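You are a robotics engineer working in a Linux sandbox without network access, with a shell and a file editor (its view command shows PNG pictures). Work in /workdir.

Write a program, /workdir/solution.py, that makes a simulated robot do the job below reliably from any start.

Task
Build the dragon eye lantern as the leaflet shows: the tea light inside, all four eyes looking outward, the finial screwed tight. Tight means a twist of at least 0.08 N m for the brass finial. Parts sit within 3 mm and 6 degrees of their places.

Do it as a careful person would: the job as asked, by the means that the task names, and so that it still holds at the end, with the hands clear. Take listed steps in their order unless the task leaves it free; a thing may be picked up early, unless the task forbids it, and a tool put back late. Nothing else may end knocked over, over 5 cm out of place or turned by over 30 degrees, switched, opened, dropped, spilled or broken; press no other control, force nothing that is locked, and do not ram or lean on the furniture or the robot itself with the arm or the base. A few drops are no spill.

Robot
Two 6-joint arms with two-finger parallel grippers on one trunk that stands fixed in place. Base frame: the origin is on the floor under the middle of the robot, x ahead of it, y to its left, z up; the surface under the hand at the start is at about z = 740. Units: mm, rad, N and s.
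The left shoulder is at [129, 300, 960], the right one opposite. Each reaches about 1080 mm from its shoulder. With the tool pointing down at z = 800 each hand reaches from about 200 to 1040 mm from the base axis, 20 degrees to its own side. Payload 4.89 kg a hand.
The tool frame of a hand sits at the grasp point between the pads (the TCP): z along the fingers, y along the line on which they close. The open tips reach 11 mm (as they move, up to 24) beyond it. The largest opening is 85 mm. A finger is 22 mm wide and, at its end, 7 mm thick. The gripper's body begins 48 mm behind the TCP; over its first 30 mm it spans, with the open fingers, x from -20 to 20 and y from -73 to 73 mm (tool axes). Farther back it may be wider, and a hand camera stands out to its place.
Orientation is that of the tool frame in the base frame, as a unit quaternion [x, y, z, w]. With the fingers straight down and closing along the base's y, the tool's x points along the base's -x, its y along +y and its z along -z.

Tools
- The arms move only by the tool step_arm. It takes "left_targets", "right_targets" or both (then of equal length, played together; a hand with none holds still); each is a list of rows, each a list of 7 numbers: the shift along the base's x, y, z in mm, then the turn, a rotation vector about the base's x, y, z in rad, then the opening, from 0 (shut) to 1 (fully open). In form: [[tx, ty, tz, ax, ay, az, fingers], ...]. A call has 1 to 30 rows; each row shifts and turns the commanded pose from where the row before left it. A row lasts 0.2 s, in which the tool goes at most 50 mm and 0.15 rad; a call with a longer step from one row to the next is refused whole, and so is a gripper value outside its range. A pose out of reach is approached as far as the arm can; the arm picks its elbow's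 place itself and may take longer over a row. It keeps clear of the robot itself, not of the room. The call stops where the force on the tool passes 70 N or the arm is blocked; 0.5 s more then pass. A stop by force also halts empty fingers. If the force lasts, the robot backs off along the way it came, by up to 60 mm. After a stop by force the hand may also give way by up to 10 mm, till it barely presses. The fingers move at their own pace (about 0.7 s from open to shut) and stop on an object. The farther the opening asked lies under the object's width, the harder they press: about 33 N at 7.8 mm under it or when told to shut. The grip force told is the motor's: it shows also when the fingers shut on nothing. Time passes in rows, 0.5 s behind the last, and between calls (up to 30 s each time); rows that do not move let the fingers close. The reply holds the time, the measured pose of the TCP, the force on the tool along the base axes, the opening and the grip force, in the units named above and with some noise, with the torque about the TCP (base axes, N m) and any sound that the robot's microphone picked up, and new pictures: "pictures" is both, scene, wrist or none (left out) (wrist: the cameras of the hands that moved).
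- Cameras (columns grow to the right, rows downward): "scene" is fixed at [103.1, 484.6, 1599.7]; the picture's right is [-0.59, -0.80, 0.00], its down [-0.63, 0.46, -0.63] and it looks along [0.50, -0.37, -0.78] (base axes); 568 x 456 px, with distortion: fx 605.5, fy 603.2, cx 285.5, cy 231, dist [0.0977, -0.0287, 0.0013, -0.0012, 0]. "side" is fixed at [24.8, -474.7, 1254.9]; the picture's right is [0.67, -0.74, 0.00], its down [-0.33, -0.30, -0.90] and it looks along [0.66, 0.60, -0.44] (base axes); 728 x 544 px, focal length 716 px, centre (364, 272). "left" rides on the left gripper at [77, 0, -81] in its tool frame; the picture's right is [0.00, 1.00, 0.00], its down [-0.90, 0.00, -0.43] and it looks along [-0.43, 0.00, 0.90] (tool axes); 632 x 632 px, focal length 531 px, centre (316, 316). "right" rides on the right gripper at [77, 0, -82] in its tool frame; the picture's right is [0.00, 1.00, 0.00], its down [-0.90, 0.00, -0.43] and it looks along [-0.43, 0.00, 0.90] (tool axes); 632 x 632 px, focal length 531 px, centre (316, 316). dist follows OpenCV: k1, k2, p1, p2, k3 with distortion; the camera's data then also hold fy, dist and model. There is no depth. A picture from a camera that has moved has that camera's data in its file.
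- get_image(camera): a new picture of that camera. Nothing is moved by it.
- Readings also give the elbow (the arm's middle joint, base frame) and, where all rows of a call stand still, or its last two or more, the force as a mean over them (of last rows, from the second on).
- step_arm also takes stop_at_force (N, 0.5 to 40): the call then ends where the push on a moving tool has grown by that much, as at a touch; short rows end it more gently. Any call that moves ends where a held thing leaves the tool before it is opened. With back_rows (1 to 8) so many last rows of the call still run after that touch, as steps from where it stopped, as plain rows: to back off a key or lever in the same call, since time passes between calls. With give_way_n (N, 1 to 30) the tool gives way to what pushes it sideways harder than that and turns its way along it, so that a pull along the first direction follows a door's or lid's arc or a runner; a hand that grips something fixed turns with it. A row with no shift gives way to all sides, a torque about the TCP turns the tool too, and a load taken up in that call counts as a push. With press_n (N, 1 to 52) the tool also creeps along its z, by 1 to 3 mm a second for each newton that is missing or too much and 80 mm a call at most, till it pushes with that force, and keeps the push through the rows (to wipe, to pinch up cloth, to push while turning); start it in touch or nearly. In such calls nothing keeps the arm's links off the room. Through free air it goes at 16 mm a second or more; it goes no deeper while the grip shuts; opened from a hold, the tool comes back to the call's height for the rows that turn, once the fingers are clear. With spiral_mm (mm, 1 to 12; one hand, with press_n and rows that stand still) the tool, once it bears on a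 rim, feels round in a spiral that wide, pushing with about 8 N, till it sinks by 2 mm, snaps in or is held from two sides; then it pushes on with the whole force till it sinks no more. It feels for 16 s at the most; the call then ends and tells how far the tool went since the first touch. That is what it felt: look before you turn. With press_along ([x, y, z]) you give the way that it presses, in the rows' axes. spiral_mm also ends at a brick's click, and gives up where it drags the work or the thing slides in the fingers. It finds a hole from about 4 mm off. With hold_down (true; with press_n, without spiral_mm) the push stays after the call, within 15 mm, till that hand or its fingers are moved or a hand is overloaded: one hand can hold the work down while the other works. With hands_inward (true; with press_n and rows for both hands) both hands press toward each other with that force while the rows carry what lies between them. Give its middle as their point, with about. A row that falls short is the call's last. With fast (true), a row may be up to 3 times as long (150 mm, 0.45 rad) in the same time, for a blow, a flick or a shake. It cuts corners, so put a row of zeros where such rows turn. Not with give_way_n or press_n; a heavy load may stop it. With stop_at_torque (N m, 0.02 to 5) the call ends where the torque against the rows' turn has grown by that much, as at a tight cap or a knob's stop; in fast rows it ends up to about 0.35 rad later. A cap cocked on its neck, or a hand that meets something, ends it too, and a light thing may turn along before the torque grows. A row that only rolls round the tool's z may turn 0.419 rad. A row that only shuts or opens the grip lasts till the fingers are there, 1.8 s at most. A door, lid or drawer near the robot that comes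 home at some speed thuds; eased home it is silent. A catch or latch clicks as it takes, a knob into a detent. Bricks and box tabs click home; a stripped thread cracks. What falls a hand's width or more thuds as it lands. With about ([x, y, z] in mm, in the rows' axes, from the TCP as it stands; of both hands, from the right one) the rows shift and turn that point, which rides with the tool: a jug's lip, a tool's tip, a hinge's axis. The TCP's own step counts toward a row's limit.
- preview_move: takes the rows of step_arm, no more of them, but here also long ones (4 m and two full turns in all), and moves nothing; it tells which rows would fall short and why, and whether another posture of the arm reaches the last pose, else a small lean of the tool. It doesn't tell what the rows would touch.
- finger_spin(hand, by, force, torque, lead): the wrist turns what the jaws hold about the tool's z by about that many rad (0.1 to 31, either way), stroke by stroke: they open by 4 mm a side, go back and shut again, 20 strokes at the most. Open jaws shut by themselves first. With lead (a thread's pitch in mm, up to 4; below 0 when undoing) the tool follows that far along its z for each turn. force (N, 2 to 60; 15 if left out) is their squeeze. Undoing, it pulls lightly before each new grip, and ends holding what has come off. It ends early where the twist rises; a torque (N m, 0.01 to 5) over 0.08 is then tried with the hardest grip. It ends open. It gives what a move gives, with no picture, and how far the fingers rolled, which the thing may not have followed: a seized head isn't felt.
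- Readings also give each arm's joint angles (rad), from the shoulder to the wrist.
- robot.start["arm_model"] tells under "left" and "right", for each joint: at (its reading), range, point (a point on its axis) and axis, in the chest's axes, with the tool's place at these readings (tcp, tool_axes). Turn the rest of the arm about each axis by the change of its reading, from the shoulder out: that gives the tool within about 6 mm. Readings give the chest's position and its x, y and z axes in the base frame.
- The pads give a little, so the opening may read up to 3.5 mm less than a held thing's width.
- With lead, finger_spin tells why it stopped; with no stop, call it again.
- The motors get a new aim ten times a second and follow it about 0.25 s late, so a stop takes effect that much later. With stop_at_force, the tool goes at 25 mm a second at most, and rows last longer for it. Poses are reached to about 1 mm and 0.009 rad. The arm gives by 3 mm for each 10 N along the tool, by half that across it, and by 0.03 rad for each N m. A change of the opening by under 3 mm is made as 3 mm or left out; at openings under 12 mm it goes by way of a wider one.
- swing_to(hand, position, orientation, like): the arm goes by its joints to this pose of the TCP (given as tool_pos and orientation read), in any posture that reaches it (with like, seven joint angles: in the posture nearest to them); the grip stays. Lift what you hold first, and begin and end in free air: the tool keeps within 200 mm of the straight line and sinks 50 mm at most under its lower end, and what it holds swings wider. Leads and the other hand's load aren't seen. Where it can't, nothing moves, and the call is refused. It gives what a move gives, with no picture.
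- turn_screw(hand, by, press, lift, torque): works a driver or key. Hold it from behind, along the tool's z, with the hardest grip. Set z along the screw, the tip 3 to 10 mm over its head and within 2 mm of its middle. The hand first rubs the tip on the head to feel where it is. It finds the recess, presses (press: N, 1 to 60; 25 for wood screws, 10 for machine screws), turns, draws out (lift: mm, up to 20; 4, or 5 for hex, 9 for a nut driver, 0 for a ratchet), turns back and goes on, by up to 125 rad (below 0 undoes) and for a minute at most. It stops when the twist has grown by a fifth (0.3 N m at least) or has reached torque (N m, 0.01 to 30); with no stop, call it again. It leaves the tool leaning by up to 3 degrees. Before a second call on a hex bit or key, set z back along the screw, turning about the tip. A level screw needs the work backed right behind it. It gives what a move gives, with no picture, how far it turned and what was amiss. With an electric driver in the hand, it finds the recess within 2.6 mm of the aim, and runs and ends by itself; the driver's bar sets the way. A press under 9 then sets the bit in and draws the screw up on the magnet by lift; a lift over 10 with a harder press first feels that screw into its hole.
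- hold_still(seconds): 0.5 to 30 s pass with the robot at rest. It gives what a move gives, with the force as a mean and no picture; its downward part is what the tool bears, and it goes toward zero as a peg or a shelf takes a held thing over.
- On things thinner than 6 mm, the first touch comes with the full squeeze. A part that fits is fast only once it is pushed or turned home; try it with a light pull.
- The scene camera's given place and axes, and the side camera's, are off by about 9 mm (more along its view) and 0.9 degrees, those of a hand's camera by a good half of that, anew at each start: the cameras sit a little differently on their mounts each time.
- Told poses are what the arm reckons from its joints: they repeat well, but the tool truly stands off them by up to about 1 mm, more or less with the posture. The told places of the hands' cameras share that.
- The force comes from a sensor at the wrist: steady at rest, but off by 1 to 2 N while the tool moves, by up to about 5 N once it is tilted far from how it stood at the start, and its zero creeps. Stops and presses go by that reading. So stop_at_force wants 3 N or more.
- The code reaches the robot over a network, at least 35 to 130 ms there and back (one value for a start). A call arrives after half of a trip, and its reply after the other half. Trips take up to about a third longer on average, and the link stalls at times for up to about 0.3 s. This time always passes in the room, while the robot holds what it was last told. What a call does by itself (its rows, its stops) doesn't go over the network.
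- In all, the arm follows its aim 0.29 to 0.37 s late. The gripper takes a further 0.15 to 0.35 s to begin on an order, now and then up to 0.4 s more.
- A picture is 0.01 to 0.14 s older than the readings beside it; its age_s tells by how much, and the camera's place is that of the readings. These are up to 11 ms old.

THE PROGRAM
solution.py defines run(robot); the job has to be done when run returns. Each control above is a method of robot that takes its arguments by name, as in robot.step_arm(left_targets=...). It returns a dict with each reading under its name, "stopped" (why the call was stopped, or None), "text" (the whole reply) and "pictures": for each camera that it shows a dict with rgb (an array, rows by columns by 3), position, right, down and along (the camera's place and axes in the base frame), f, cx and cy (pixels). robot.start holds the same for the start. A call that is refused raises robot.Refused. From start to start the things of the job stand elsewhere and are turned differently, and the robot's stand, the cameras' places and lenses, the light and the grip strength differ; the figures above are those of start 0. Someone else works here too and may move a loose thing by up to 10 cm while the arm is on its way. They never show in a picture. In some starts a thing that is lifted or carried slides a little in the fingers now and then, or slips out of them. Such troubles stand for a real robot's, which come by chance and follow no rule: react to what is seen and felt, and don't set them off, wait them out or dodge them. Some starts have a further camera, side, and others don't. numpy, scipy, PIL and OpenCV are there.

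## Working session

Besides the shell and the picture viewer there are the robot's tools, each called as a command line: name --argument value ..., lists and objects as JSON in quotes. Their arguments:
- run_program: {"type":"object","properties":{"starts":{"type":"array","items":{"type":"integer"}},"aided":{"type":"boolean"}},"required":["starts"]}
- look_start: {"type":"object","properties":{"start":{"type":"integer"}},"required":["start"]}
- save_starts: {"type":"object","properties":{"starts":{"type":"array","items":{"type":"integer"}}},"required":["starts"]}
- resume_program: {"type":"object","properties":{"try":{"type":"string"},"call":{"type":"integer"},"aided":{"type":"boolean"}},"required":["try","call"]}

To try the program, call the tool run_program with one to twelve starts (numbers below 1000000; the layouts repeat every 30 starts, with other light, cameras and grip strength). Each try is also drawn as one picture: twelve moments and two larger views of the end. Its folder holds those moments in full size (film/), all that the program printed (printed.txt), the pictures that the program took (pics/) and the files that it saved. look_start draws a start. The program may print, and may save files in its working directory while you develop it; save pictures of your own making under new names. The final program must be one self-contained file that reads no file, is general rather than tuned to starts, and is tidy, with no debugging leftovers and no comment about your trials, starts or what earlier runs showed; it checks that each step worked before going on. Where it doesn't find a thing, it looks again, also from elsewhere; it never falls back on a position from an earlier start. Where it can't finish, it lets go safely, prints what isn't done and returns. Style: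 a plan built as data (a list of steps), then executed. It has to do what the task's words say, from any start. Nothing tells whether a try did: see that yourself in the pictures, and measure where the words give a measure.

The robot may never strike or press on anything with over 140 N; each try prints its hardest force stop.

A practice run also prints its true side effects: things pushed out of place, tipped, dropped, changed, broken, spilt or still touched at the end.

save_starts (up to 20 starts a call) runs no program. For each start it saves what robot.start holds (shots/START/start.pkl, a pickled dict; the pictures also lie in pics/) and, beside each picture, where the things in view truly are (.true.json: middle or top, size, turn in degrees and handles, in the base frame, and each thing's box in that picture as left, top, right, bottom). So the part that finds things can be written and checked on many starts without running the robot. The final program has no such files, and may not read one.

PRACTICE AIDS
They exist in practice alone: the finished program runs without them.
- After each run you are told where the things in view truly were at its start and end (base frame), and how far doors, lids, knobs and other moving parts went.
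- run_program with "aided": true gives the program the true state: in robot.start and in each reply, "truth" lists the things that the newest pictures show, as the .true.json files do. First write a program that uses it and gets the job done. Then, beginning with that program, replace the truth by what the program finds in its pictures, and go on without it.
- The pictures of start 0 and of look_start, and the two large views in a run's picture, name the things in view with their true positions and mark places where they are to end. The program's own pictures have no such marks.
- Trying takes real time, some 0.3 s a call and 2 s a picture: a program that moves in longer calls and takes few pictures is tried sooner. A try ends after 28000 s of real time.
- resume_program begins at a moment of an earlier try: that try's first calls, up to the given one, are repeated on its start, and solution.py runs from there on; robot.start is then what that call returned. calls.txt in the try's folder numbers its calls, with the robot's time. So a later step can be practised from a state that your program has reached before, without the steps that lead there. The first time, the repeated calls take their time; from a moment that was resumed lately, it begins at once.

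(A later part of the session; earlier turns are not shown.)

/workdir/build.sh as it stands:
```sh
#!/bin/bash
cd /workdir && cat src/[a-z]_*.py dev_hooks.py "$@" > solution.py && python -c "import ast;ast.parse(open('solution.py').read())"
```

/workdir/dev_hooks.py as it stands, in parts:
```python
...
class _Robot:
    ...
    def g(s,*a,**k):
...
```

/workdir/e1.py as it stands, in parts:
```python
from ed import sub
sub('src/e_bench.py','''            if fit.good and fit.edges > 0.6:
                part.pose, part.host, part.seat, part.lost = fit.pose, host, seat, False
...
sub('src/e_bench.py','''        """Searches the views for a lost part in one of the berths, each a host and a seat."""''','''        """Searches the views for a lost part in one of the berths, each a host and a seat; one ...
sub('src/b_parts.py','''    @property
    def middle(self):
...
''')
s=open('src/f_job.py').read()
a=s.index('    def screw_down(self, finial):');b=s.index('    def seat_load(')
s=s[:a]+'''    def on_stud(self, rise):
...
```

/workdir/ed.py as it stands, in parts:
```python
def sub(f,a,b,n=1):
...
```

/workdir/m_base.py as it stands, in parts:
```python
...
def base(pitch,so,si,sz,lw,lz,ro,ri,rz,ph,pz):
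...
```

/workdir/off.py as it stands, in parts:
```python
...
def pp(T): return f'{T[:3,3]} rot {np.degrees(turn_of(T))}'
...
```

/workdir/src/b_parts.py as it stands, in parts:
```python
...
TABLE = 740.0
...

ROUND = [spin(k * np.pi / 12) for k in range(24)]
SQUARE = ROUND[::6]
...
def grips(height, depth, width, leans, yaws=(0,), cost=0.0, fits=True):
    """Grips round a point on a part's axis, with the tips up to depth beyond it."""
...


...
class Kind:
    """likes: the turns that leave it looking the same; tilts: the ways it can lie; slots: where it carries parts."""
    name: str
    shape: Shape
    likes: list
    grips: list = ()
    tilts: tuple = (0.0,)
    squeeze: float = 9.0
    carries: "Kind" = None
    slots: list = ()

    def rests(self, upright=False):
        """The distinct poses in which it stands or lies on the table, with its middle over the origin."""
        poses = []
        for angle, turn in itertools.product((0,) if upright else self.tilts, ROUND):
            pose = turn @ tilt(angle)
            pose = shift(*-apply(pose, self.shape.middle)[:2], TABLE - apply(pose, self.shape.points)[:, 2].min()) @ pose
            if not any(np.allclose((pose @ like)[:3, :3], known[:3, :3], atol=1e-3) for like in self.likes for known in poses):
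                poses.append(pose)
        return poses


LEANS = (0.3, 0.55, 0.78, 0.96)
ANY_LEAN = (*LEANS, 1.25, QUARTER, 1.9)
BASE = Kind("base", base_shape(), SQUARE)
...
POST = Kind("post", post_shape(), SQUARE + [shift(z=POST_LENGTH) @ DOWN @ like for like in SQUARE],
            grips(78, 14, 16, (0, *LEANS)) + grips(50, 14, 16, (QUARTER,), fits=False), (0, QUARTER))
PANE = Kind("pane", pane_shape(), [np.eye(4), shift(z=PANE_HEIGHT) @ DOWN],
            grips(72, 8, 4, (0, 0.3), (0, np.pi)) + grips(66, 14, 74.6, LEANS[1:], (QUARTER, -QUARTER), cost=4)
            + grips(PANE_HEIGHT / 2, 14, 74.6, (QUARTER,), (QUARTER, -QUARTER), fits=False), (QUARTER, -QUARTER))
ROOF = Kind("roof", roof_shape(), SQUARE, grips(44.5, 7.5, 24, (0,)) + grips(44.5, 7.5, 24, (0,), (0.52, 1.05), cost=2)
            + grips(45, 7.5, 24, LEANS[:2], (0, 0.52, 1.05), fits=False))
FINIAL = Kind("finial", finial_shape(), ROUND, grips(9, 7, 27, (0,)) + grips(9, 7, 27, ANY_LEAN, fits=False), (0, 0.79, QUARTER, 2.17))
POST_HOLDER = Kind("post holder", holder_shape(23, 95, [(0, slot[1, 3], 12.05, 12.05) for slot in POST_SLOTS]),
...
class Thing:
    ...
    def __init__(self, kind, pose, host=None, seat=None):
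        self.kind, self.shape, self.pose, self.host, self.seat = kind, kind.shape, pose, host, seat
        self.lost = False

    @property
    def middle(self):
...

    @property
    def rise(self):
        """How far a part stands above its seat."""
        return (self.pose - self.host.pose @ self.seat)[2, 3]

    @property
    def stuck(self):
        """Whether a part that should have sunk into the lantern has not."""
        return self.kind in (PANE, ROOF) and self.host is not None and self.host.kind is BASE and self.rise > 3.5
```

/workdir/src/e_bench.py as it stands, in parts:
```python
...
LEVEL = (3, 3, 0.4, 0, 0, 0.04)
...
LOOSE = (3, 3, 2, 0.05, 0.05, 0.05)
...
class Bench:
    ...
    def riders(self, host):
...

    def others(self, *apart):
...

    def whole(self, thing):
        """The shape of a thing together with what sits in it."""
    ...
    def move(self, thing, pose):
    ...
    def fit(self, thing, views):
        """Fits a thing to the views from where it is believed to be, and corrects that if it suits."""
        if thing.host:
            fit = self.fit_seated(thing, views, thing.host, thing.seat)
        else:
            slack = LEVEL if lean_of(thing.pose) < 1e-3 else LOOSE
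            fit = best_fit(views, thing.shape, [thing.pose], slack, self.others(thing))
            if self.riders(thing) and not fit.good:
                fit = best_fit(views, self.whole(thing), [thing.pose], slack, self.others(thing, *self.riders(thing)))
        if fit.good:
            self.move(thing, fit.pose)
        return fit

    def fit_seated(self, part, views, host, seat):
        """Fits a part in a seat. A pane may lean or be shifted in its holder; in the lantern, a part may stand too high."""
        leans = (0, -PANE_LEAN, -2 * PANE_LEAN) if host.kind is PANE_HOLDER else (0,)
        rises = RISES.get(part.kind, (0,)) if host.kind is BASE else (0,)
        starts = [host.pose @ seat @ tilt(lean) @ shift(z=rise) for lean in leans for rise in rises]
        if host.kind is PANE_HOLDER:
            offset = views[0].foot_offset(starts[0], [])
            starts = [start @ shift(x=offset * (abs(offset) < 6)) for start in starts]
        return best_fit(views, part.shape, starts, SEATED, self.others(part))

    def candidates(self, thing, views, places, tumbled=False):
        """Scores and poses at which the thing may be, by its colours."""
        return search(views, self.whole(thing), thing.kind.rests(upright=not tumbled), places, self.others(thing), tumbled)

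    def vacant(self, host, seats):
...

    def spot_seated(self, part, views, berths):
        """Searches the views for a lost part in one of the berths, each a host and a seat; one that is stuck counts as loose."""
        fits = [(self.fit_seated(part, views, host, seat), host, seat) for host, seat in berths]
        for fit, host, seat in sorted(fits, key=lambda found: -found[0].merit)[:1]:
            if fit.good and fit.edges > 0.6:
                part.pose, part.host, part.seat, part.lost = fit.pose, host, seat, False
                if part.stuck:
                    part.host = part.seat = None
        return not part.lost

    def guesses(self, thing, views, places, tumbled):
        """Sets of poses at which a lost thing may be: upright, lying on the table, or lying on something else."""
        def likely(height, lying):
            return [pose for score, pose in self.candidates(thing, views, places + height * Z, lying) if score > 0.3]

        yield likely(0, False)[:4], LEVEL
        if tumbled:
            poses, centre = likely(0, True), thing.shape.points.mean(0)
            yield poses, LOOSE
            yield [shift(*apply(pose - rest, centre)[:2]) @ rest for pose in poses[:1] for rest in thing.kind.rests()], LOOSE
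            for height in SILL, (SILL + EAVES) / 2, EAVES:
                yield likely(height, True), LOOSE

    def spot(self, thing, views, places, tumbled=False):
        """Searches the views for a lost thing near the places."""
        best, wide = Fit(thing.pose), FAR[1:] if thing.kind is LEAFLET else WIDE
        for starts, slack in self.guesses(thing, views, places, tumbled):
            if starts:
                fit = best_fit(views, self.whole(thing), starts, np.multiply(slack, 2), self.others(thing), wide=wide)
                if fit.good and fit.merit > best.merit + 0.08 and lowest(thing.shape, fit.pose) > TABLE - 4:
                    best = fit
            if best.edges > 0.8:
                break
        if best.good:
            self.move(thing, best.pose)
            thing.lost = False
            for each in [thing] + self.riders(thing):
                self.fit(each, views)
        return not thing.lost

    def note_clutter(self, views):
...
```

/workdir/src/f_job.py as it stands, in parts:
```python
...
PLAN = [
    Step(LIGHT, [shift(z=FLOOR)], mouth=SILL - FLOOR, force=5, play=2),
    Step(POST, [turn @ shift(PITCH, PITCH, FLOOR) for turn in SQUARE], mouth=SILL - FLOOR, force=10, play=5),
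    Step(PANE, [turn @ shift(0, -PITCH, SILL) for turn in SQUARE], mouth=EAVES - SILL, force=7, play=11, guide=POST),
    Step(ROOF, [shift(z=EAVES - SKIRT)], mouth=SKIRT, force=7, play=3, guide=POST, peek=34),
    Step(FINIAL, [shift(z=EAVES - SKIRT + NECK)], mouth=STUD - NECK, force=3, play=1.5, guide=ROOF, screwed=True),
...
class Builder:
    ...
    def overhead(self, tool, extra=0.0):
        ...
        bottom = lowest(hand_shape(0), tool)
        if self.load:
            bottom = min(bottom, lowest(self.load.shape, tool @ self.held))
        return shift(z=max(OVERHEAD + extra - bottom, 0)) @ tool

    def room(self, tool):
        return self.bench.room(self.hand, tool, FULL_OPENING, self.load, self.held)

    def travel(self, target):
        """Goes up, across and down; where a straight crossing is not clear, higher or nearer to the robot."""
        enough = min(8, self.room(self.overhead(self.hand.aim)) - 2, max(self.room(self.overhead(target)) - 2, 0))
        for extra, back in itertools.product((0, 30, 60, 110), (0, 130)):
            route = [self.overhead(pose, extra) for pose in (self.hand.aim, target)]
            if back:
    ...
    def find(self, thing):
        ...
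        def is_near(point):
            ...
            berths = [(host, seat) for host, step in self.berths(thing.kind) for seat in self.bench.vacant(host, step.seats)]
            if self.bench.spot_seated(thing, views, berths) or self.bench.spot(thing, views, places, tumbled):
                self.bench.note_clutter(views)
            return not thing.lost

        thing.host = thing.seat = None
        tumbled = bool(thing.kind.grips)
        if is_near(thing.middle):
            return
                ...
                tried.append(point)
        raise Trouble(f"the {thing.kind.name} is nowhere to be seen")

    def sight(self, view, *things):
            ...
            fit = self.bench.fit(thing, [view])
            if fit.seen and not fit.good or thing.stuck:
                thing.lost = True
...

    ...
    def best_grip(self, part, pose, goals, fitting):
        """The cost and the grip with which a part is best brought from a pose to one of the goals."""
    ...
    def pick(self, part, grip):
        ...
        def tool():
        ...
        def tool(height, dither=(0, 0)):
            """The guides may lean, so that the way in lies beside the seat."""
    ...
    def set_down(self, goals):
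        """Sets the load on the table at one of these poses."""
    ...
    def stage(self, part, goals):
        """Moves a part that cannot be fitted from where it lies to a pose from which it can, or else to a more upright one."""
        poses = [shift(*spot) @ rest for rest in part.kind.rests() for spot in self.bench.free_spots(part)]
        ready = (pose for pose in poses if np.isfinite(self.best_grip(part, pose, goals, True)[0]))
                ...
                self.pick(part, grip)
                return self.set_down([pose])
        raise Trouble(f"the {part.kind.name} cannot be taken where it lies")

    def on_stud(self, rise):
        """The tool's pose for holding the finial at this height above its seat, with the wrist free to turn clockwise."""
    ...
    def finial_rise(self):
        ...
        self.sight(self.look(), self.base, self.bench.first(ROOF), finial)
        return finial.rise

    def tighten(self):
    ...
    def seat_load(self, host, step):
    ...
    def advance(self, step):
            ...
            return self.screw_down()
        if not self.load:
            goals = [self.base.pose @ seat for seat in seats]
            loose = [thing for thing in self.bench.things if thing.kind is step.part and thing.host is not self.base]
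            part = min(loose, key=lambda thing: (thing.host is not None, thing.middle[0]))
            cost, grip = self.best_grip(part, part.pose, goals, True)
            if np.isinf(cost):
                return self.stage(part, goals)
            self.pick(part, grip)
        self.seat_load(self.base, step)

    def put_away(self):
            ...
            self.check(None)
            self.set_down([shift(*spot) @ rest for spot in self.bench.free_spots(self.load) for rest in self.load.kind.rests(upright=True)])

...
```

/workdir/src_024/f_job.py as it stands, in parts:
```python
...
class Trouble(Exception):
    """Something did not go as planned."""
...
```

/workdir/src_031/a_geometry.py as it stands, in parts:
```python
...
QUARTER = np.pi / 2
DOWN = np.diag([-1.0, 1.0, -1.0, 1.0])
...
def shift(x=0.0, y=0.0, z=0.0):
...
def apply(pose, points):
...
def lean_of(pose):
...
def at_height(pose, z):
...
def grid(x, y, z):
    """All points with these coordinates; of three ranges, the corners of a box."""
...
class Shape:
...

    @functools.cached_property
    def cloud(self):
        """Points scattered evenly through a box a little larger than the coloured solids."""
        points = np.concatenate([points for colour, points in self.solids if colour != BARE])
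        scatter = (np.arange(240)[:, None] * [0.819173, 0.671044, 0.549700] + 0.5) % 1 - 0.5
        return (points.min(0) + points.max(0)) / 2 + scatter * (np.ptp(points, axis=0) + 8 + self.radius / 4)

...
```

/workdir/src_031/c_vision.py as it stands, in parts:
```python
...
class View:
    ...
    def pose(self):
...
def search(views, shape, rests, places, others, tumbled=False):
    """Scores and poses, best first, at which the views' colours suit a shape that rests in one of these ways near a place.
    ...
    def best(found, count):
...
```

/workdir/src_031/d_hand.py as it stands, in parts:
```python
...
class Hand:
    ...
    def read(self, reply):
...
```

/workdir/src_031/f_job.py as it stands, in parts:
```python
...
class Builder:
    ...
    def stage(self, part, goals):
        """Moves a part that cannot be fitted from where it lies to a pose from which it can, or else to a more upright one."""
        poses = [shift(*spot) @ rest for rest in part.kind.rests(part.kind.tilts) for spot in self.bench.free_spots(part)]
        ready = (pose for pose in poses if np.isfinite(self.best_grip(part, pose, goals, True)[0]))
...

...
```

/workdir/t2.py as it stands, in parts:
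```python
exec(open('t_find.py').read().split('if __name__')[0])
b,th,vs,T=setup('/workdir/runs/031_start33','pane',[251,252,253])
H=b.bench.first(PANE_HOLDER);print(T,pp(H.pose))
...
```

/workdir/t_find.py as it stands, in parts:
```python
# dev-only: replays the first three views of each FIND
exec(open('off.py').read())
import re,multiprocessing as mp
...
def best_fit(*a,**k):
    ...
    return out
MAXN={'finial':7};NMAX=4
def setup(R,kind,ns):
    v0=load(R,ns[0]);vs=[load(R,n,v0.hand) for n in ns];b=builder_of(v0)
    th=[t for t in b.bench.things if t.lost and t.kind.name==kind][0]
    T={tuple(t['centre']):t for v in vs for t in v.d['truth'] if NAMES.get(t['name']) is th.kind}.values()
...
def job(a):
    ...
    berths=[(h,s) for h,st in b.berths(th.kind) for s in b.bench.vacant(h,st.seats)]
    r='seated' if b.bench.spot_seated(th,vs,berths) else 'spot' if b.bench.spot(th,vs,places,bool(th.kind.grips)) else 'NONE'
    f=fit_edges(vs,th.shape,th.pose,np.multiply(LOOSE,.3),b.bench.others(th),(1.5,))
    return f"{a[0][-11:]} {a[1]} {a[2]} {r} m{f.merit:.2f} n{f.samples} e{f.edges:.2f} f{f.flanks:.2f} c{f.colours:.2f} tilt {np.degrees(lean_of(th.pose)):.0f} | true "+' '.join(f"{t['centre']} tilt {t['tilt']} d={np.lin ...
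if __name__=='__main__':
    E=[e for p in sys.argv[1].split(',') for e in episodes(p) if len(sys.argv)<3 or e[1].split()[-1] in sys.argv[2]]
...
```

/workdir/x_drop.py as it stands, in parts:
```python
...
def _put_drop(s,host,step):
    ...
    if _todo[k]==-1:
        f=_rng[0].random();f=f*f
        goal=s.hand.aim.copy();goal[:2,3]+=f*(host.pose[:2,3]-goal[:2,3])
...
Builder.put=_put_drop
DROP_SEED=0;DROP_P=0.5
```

View /workdir/v/a.png

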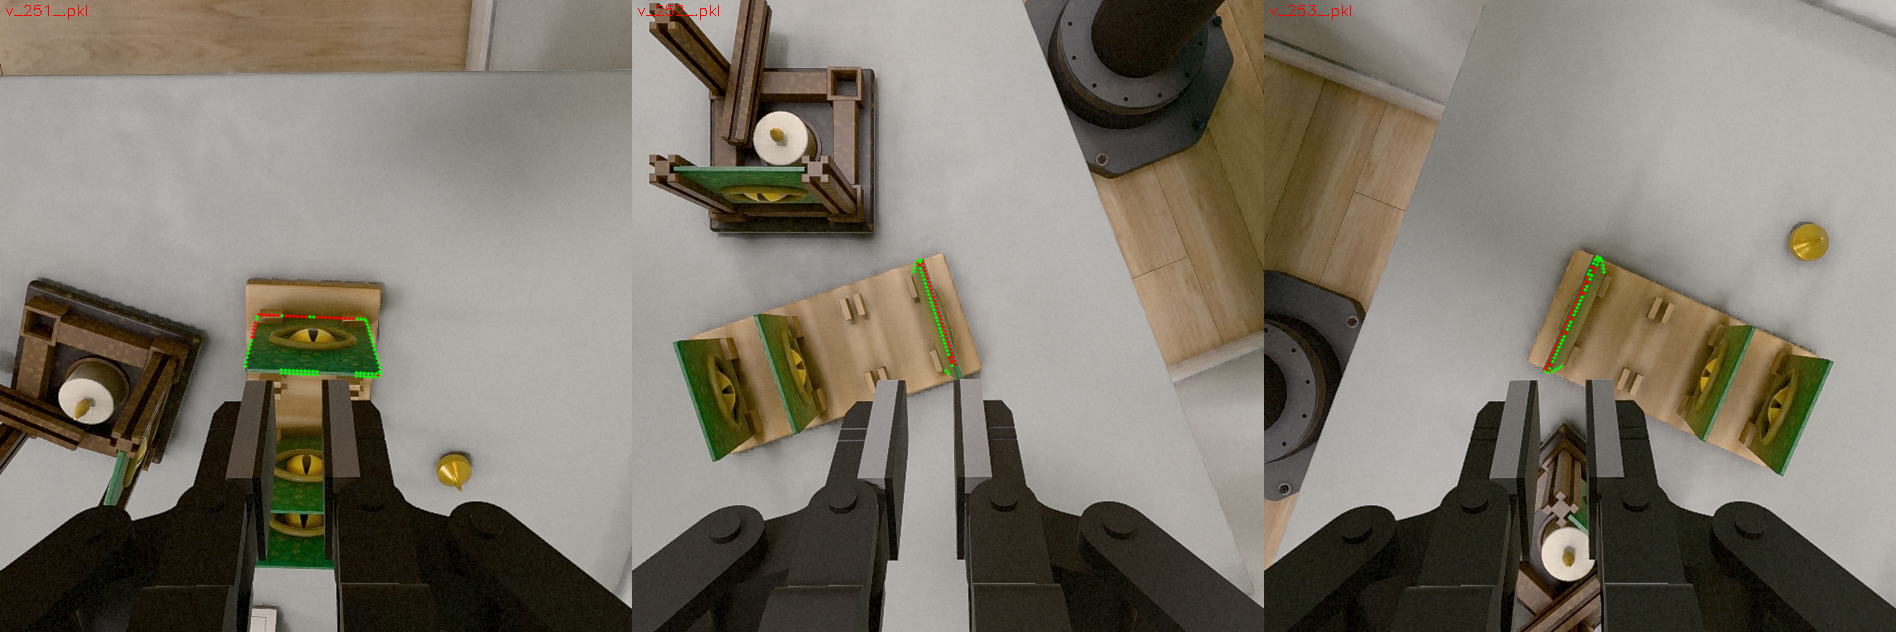

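```bash
cd /workdir && python - <<'EOF'
from ed import sub
sub('src/b_parts.py','''    def rests(self, upright=False):
        """The distinct poses in which it stands or lies on the table, with its middle over the origin."""
        poses = []
        for angle, turn in itertools.product((0,) if upright else self.tilts, ROUND):''','''    @functools.cache
    def rests(self, tilts):
        """The distinct poses in which it touches the table with these tilts, with its middle over the origin."""
        poses = []
        for angle, turn in itertools.product(tilts, ROUND):''')
sub('src/b_parts.py','''LEANS = (0.3''','''UPRIGHT, PROPPED = (0,), (0, 0.55, -0.55, 1.1, -1.1)
LEANS = (0.3''')
sub('src/b_parts.py','''        self.lost = False
''','''        self.lost, self.vain_searches = False, 0
''')
sub('src/f_job.py','part.kind.rests()','part.kind.rests(part.kind.tilts)')
sub('src/f_job.py','rests(upright=True)','rests(UPRIGHT)')
sub('src/e_bench.py','''        return search(views, self.whole(thing), thing.kind.rests(upright=not tumbled), places, self.others(thing), tumbled)''','''        rests = thing.kind.rests(thing.kind.tilts + PROPPED if tumbled else UPRIGHT)
        return search(views, self.whole(thing), rests, places, self.others(thing), tumbled)''')
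sub('src/e_bench.py','''            yield [shift(*apply(pose - rest, centre)[:2]) @ rest for pose in poses[:1] for rest in thing.kind.rests()], LOOSE
''','''            rests = thing.kind.rests(thing.kind.tilts)
            yield [shift(*apply(pose - rest, centre)[:2]) @ rest for pose in poses[:1] for rest in rests], LOOSE
''')
sub('src/e_bench.py','''            slack = LEVEL if lean_of(thing.pose) < 1e-3 else LOOSE
            fit = best_fit(views, thing.shape, [thing.pose], slack, self.others(thing))
            if self.riders(thing) and not fit.good:
                fit = best_fit(views, self.whole(thing), [thing.pose], slack, self.others(thing, *self.riders(thing)))''','''            start, slack = (at_height(thing.pose, TABLE), LEVEL) if lean_of(thing.pose) < 1e-6 else (thing.pose, LOOSE)
            fit = best_fit(views, thing.shape, [start], slack, self.others(thing))
            if self.riders(thing) and not fit.good:
                fit = best_fit(views, self.whole(thing), [start], slack, self.others(thing, *self.riders(thing)))''')
sub('src/e_bench.py','def spot_seated(self, part, views, berths):','def spot_seated(self, part, views, berths, bar):')
sub('src/e_bench.py','if fit.good and fit.edges > 0.6:','if fit.good and fit.merit > bar:')
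sub('src/e_bench.py','''    def spot(self, thing, views, places, tumbled=False):
        """Searches the views for a lost thing near the places."""''','''    def spot(self, thing, views, places, bar=0.0, tumbled=False):
        """Searches the views for a lost thing near the places; the merit of its fit has to reach the bar."""''')
sub('src/e_bench.py','''        if best.good:
            self.move(thing, best.pose)''','''        if best.good and best.merit > bar:
            self.move(thing, best.pose)''')
sub('src/f_job.py','''self.bench.spot_seated(thing, views, berths) or self.bench.spot(thing, views, places, tumbled):''','''self.bench.spot_seated(thing, views, berths, bar - 0.15) or self.bench.spot(thing, views, places, bar, tumbled):''')
sub('src/f_job.py','''        tumbled = bool(thing.kind.grips)
''','''        tumbled, bar = bool(thing.kind.grips), 1.45 - 0.06 * thing.vain_searches
''')
sub('src/f_job.py','''        raise Trouble(f"the {thing.kind.name} is nowhere''','''        thing.vain_searches += 1
        raise Trouble(f"the {thing.kind.name} is nowhere''')
sub('t_find.py',"spot_seated(th,vs,berths)","spot_seated(th,vs,berths,1.3)")
sub('t_find.py',"places,bool(","places,1.45,bool(")
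sub('t_find.py',"    th=[t for t in b.bench.things if t.lost","    [b.bench.move(t,at_height(t.pose,TABLE)) for t in b.bench.things if t.kind.carries]\n    th=[t for t in b.bench.things if t.lost")
sub('t_find.py',"MAXN={'finial':7};NMAX=4","MAXN={'finial':2};NMAX=1")
# choice of the part, staging
sub('src/b_parts.py','''grips(50, 14, 16, (QUARTER,), fits=False)''','''[grip for height in (50, 70, 88) for depth in (14, 6)
                                               for grip in grips(height, depth, 16, (QUARTER,), cost=(height - depth) / 20, fits=False)]''')
sub('src/f_job.py','''        """Moves a part that cannot be fitted from where it lies to a pose from which it can, or else to a more upright one."""''','''        """Moves a part to a pose from which it can be fitted, or else to a more upright one; tells whether there is a way."""''')
sub('src/f_job.py','''                return self.set_down([pose])
        raise Trouble(f"the {part.kind.name} cannot be taken where it lies")
''','''                self.set_down([pose])
                return True
        return False
''')
sub('src/f_job.py','''        if not self.load:
            goals = [self.base.pose @ seat for seat in seats]
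            loose = [thing for thing in self.bench.things if thing.kind is step.part and thing.host is not self.base]
            part = min(loose, key=lambda thing: (thing.host is not None, thing.middle[0]))
            cost, grip = self.best_grip(part, part.pose, goals, True)
            if np.isinf(cost):
                return self.stage(part, goals)
            self.pick(part, grip)
        self.seat_load(self.base, step)
''','''        if self.load:
            return self.seat_load(self.base, step)
        goals = [self.base.pose @ seat for seat in seats]
        loose = [thing for thing in self.bench.things if thing.kind is step.part and thing.host is not self.base]
        for part in sorted(loose, key=lambda thing: (thing.host is not None, thing.middle[0])):
            cost, grip = self.best_grip(part, part.pose, goals, True)
            if np.isfinite(cost):
                return self.pick(part, grip)
            if self.stage(part, goals):
                return None
        raise Trouble(f"the {step.part.name} cannot be taken where it lies")
''')
EOF
export OMP_NUM_THREADS=1; time python t_find.py '031_*' | sed 's/031_start//; s/\.0\([],]\)/\1/g'
```

```text
32 post [24, 25, 26] spot m2.23 n693 e0.96 f0.79 c0.99 tilt 90 | true [539, 95, 748] tilt 90 d=0.6 10s
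32 roof [66, 67, 68] NONE m0.38 n979 e0.25 f0.02 c0.21 tilt 0 | true [698, -80, 765] tilt 136 d=219.2 26s
33 post [27, 28, 29] spot m2.00 n763 e0.94 f0.58 c0.99 tilt 90 | true [600, 155, 776] tilt 90 d=0.8 19s
33 post [117, 118, 119] NONE m0.00 n0 e0.00 f0.00 c0.00 tilt 0 | true [600, 155, 776] tilt 90 d=148.9 29s
33 pane [251, 252, 253] seated m1.64 n227 e0.73 f0.54 c0.79 tilt 5 | true [539, 363, 793] tilt 6 d=1.1 5s
34 post [25, 26, 27] spot m2.00 n673 e0.90 f0.62 c0.98 tilt 89 | true [469, 93, 748] tilt 90 d=0.4 9s
35 finial [72, 73, 74] spot m1.88 n115 e0.80 f0.65 c0.89 tilt 55 | true [397, 200, 750] tilt 125 d=12.8 11s
35 finial [77, 78, 79] spot m1.90 n250 e0.81 f0.64 c0.88 tilt 125 | true [397, 200, 750] tilt 125 d=1.1 12s
36 tea light [14, 15, 16] spot m1.99 n205 e0.81 f0.71 c0.96 tilt 0 | true [491, -158, 761] tilt 0 d=0.9 1s
36 post [40, 41, 42] spot m1.93 n537 e0.80 f0.65 c0.97 tilt 90 | true [656, 54, 748] tilt 90 d=2.5 9s
36 pane [69, 70, 71] spot m2.03 n448 e0.85 f0.71 c0.99 tilt 89 | true [604, 243, 746] tilt 90 d=0.9 11s
36 pane [81, 82, 83] seated m1.81 n260 e0.88 f0.49 c0.88 tilt 0 | true [512, 128, 809] tilt 180 d=0.9 3s
36 roof [87, 88, 89] spot m1.62 n830 e0.69 f0.46 c0.95 tilt 2 | true [602, -123, 774] tilt 2 d=1.9 25s
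36 finial [99, 100, 101] spot m1.81 n175 e0.83 f0.52 c0.89 tilt 124 | true [480, 435, 750] tilt 125 d=0.5 16s
36 finial [104, 105, 106] spot m1.69 n254 e0.72 f0.50 c0.93 tilt 124 | true [480, 435, 750] tilt 125 d=1.2 27s
37 pane [39, 40, 41] NONE m0.32 n229 e0.19 f0.03 c0.22 tilt 3 | true [556, 313, 793] tilt 6 d=117.4 25s
37 roof [88, 89, 90] spot m1.88 n826 e0.77 f0.60 c0.98 tilt 0 | true [638, -234, 772] tilt 0 d=0.6 18s
39 post [37, 38, 39] spot m2.03 n240 e0.89 f0.73 c0.81 tilt 0 | true [567, 101, 790] tilt 0 d=0.2 4s
39 roof [68, 69, 70] spot m1.83 n956 e0.81 f0.56 c0.93 tilt 9 | true [511, 135, 880] tilt 8 d=1.0 22s
real	2m25.665s
user	4m39.098s
sys	0m0.417s
```

```bash
cd /workdir && python - <<'EOF'
from ed import sub
sub('src/b_parts.py','''    def rise(self):
        """How far a part stands above its seat."""
        return (self.pose - self.host.pose @ self.seat)[2, 3]

    @property
    def stuck(self):
        """Whether a part that should have sunk into the lantern has not."""
        return self.kind in (PANE, ROOF) and self.host is not None and self.host.kind is BASE and self.rise > 3.5
''','''    def off_seat(self):
        return (self.pose - self.host.pose @ self.seat)[:3, 3]

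    @property
    def astray(self):
        """Whether a pane or the roof is stuck above its seat or stands beside it."""
        return self.kind in (PANE, ROOF) and self.host is not None and np.linalg.norm(self.off_seat) > 4
''')
sub('src/f_job.py','thing.stuck','thing.astray')
sub('src/f_job.py','finial.rise\n','finial.off_seat[2]\n')
sub('src/e_bench.py','part.stuck','part.astray')
sub('src/e_bench.py','one that is stuck counts as loose','one that is astray counts as loose')
sub('src/e_bench.py','''            starts = [start @ shift(x=offset * (abs(offset) < 6)) for start in starts]''','''            slides = (0, 6, -6, 12, -12, 18, -18) if part.lost else (offset * (abs(offset) < 6),)
            starts = [start @ shift(x=slide) for slide in slides for start in starts]''')
sub('src/e_bench.py','thing.kind.tilts + PROPPED if tumbled else UPRIGHT','thing.kind.tilts + thing.kind.leans if tumbled else UPRIGHT')
sub('src/b_parts.py','''UPRIGHT, PROPPED = (0,), (0, 0.55, -0.55, 1.1, -1.1)
''','''PROPPED = (0, 0.55, -0.55, 1.1, -1.1)
''')
sub('src/b_parts.py','''    tilts: tuple = (0.0,)
''','''    tilts: tuple = UPRIGHT
    leans: tuple = ()
''')
sub('src/b_parts.py','''ROUND = [spin''','''UPRIGHT = (0,)
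ROUND = [spin''')
sub('src/b_parts.py','''    """likes: the turns that leave it looking the same; tilts: the ways it can lie; slots: where it carries parts."""''','''    """A kind of thing.

    likes: the turns that leave it looking the same; tilts: the ways it can lie; leans: the ways it can rest against
    something; slots: where it carries parts.
    """''')
sub('src/b_parts.py','fits=False)], (0, QUARTER))','fits=False)], (0, QUARTER), PROPPED)')
sub('src/b_parts.py','fits=False), (QUARTER, -QUARTER))','fits=False), (QUARTER, -QUARTER), PROPPED)')
sub('src/b_parts.py','(0, 0.52, 1.05), fits=False))','(0, 0.52, 1.05), fits=False), leans=(0.55,))')
sub('src/b_parts.py','(0, 0.79, QUARTER, 2.17)','(0, QUARTER, 2.17)')
EOF
sed -i 's/f=_rng\[0\].random();f=f\*f/f=_rng[0].random();f=max(0,2*f-1)**2*DROP_FAR/; s/DROP_SEED=0;DROP_P=0.5/DROP_SEED=1;DROP_P=0.7;DROP_FAR=0.6/' x_drop.py
grep -E "PICK fin|SET|PICK pane|PICK post" runs/031_start36/log.txt | cut -c1-150 | sed 's/  */ /g'
export OMP_NUM_THREADS=1; time python t_find.py '031_start3[57]' pane,finial | sed 's/031_start//; s/\.0\([],]\)/\1/g'
cat > t2.py <<'EOF'
exec(open('sim.py').read().split('if __name__')[0])
exec(open('t_find.py').read().split('if __name__')[0].replace("exec(open('off.py').read())",''))
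EOF
cat > t2.py <<'EOF'
exec(open('t_find.py').read().split('if __name__')[0])
for e in (('34','post',[25,26,27]),('33','post',[27,28,29]),('39','roof',[68,69,70]),('35','finial',[77,78,79])):
    b,th,vs,T=setup('/workdir/runs/031_start'+e[0],*e[1:])
    b.bench.spot(th,vs,grid((-98,0,98),(-98,0,98),(0,))+th.middle*(1,1,0),1.45,True);b.bench.note_clutter(vs)
    step=[s for s in PLAN if s.part is th.kind][0];goals=[b.base.pose@s for s in b.bench.vacant(b.base,step.seats)]
    t0=time.time();c,g=b.best_grip(th,th.pose,goals,True);print(e,'direct',c,g and pp(g.tool@DOWN))
    b.pick=lambda p,g:print('  pick',pp(g.tool@DOWN));b.set_down=lambda g:print('  down',pp(g[0]))
    if np.isinf(c): print('  ',b.stage(th,goals),time.time()-t0)
EOF
python t2.py
```

```text
PICK post [511.49 -45.41 751.16] rot [ 0.18 -0.11 95.51] grip [ 0. 0. 88.41] rot [0. 0. 0.]
PICK post [560.02 -41.18 751.53] rot [ 0.63 0.75 94.89] grip [ 0. 0. 88.41] rot [0. 0. 0.]
PICK post [607.27 -35.98 751.42] rot [ 0.3 -0.3 94.86] grip [ 0. 0. 88.41] rot [0. 0. 0.]
PICK post [655.62 -31.86 751.43] rot [ 0.28 -0.36 94.73] grip [ 0. 0. 88.41] rot [0. 0. 0.]
PICK post [631.2 97.49 747.37] rot [89.04 23.99 24.68] grip [18.81 0. 50. ] rot [ 0. 90. 0.]
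SET DOWN
PICK post [750. 470. 747.97] rot [ 69.28 -69.28 69.28] grip [-14.16 0. 87.92] rot [ 0. -55. 0.]
PICK pane [505.08 281.66 750.8 ] rot [ 2.73 -2.25 -66.81] grip [ 0. 0. 88.5] rot [0. 0. 0.]
PICK pane [551.02 301.58 750.66] rot [ 2.78 -2.22 -66.88] grip [ 0. 0. 88.5] rot [ 0. 0. 180.]
PICK pane [596.52 322.52 750.65] rot [ 2.75 -2.07 -66.83] grip [ 0. 0. 88.5] rot [0. 0. 0.]
PICK pane [642.85 341.48 750.61] rot [ 2.55 -2.02 -67.01] grip [ 0. 0. 88.5] rot [0. 0. 0.]
PICK pane [566.46 227.27 747.63] rot [64.85 81.68 93.31] grip [-0. 9.77 41.4 ] rot [-69.28 -69.28 -69.28]
SET DOWN
PICK pane [670. 261.4 746.5] rot [90. 0. 0.] grip [ 0. 6.76 70.73] rot [-42.89 42.89 82.39]
PICK finial [498.38 436.47 739.99] rot [0. 0. 6.88] grip [ 0. 0. 26.07] rot [0. 0. 0.]
PICK finial [479.21 435.76 746.64] rot [37.49 16.6 37.23] grip [ 0. 0. 26.07] rot [0. 0. 0.]
PICK finial [487.96 425.9 757.79] rot [ 55.01 -134.89 -73.64] grip [-19.91 0. 2.2 ] rot [ -0. -108.86 -0. ]
SET DOWN
PICK finial [ 480. -144.6 753.4] rot [ 69.28 69.28 -69.28] grip [-14.08 0. 23.23] rot [ 0. -44.69 0. ]
SET DOWN
PICK finial [750. 430. 740.] rot [0. 0. 0.] grip [ 0. 0. 26.07] rot [0. 0. 0.]
35 finial [72, 73, 74] spot m1.79 n217 e0.74 f0.60 c0.86 tilt 124 | true [397, 200, 750] tilt 125 d=1.9 20s
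35 finial [77, 78, 79] spot m1.90 n250 e0.81 f0.64 c0.88 tilt 125 | true [397, 200, 750] tilt 125 d=1.1 8s
37 pane [39, 40, 41] seated m1.68 n262 e0.81 f0.51 c0.81 tilt 5 | true [556, 313, 793] tilt 6 d=1.1 3s
('34', 'post', [25, 26, 27]) direct inf None
  pick [-18.81   0.    70.  ] rot [ -0. -90.  -0.]
  down [700.   520.   747.97] rot [90.  0.  0.]
   True 3.7626543045043945
('33', 'post', [27, 28, 29]) direct 9.217316397813038 [-7.74  0.   90.62] rot [  0.   -31.51   0.  ]
('39', 'roof', [68, 69, 70]) direct 3.163159507325765 [ 0.   0.  61.2] rot [0. 0. 0.]
('35', 'finial', [77, 78, 79]) direct inf None
  pick [-19.98   0.    15.64] rot [  0.   -71.62   0.  ]
  down [390.  335.4 753.4] rot [90.  0.  0.]
   True 1.6260356903076172
real	0m20.670s
user	0m31.410s
sys	0m0.103s
```

```bash
cd /workdir && ./build.sh x_drop.py
```

```text
(no output)
```

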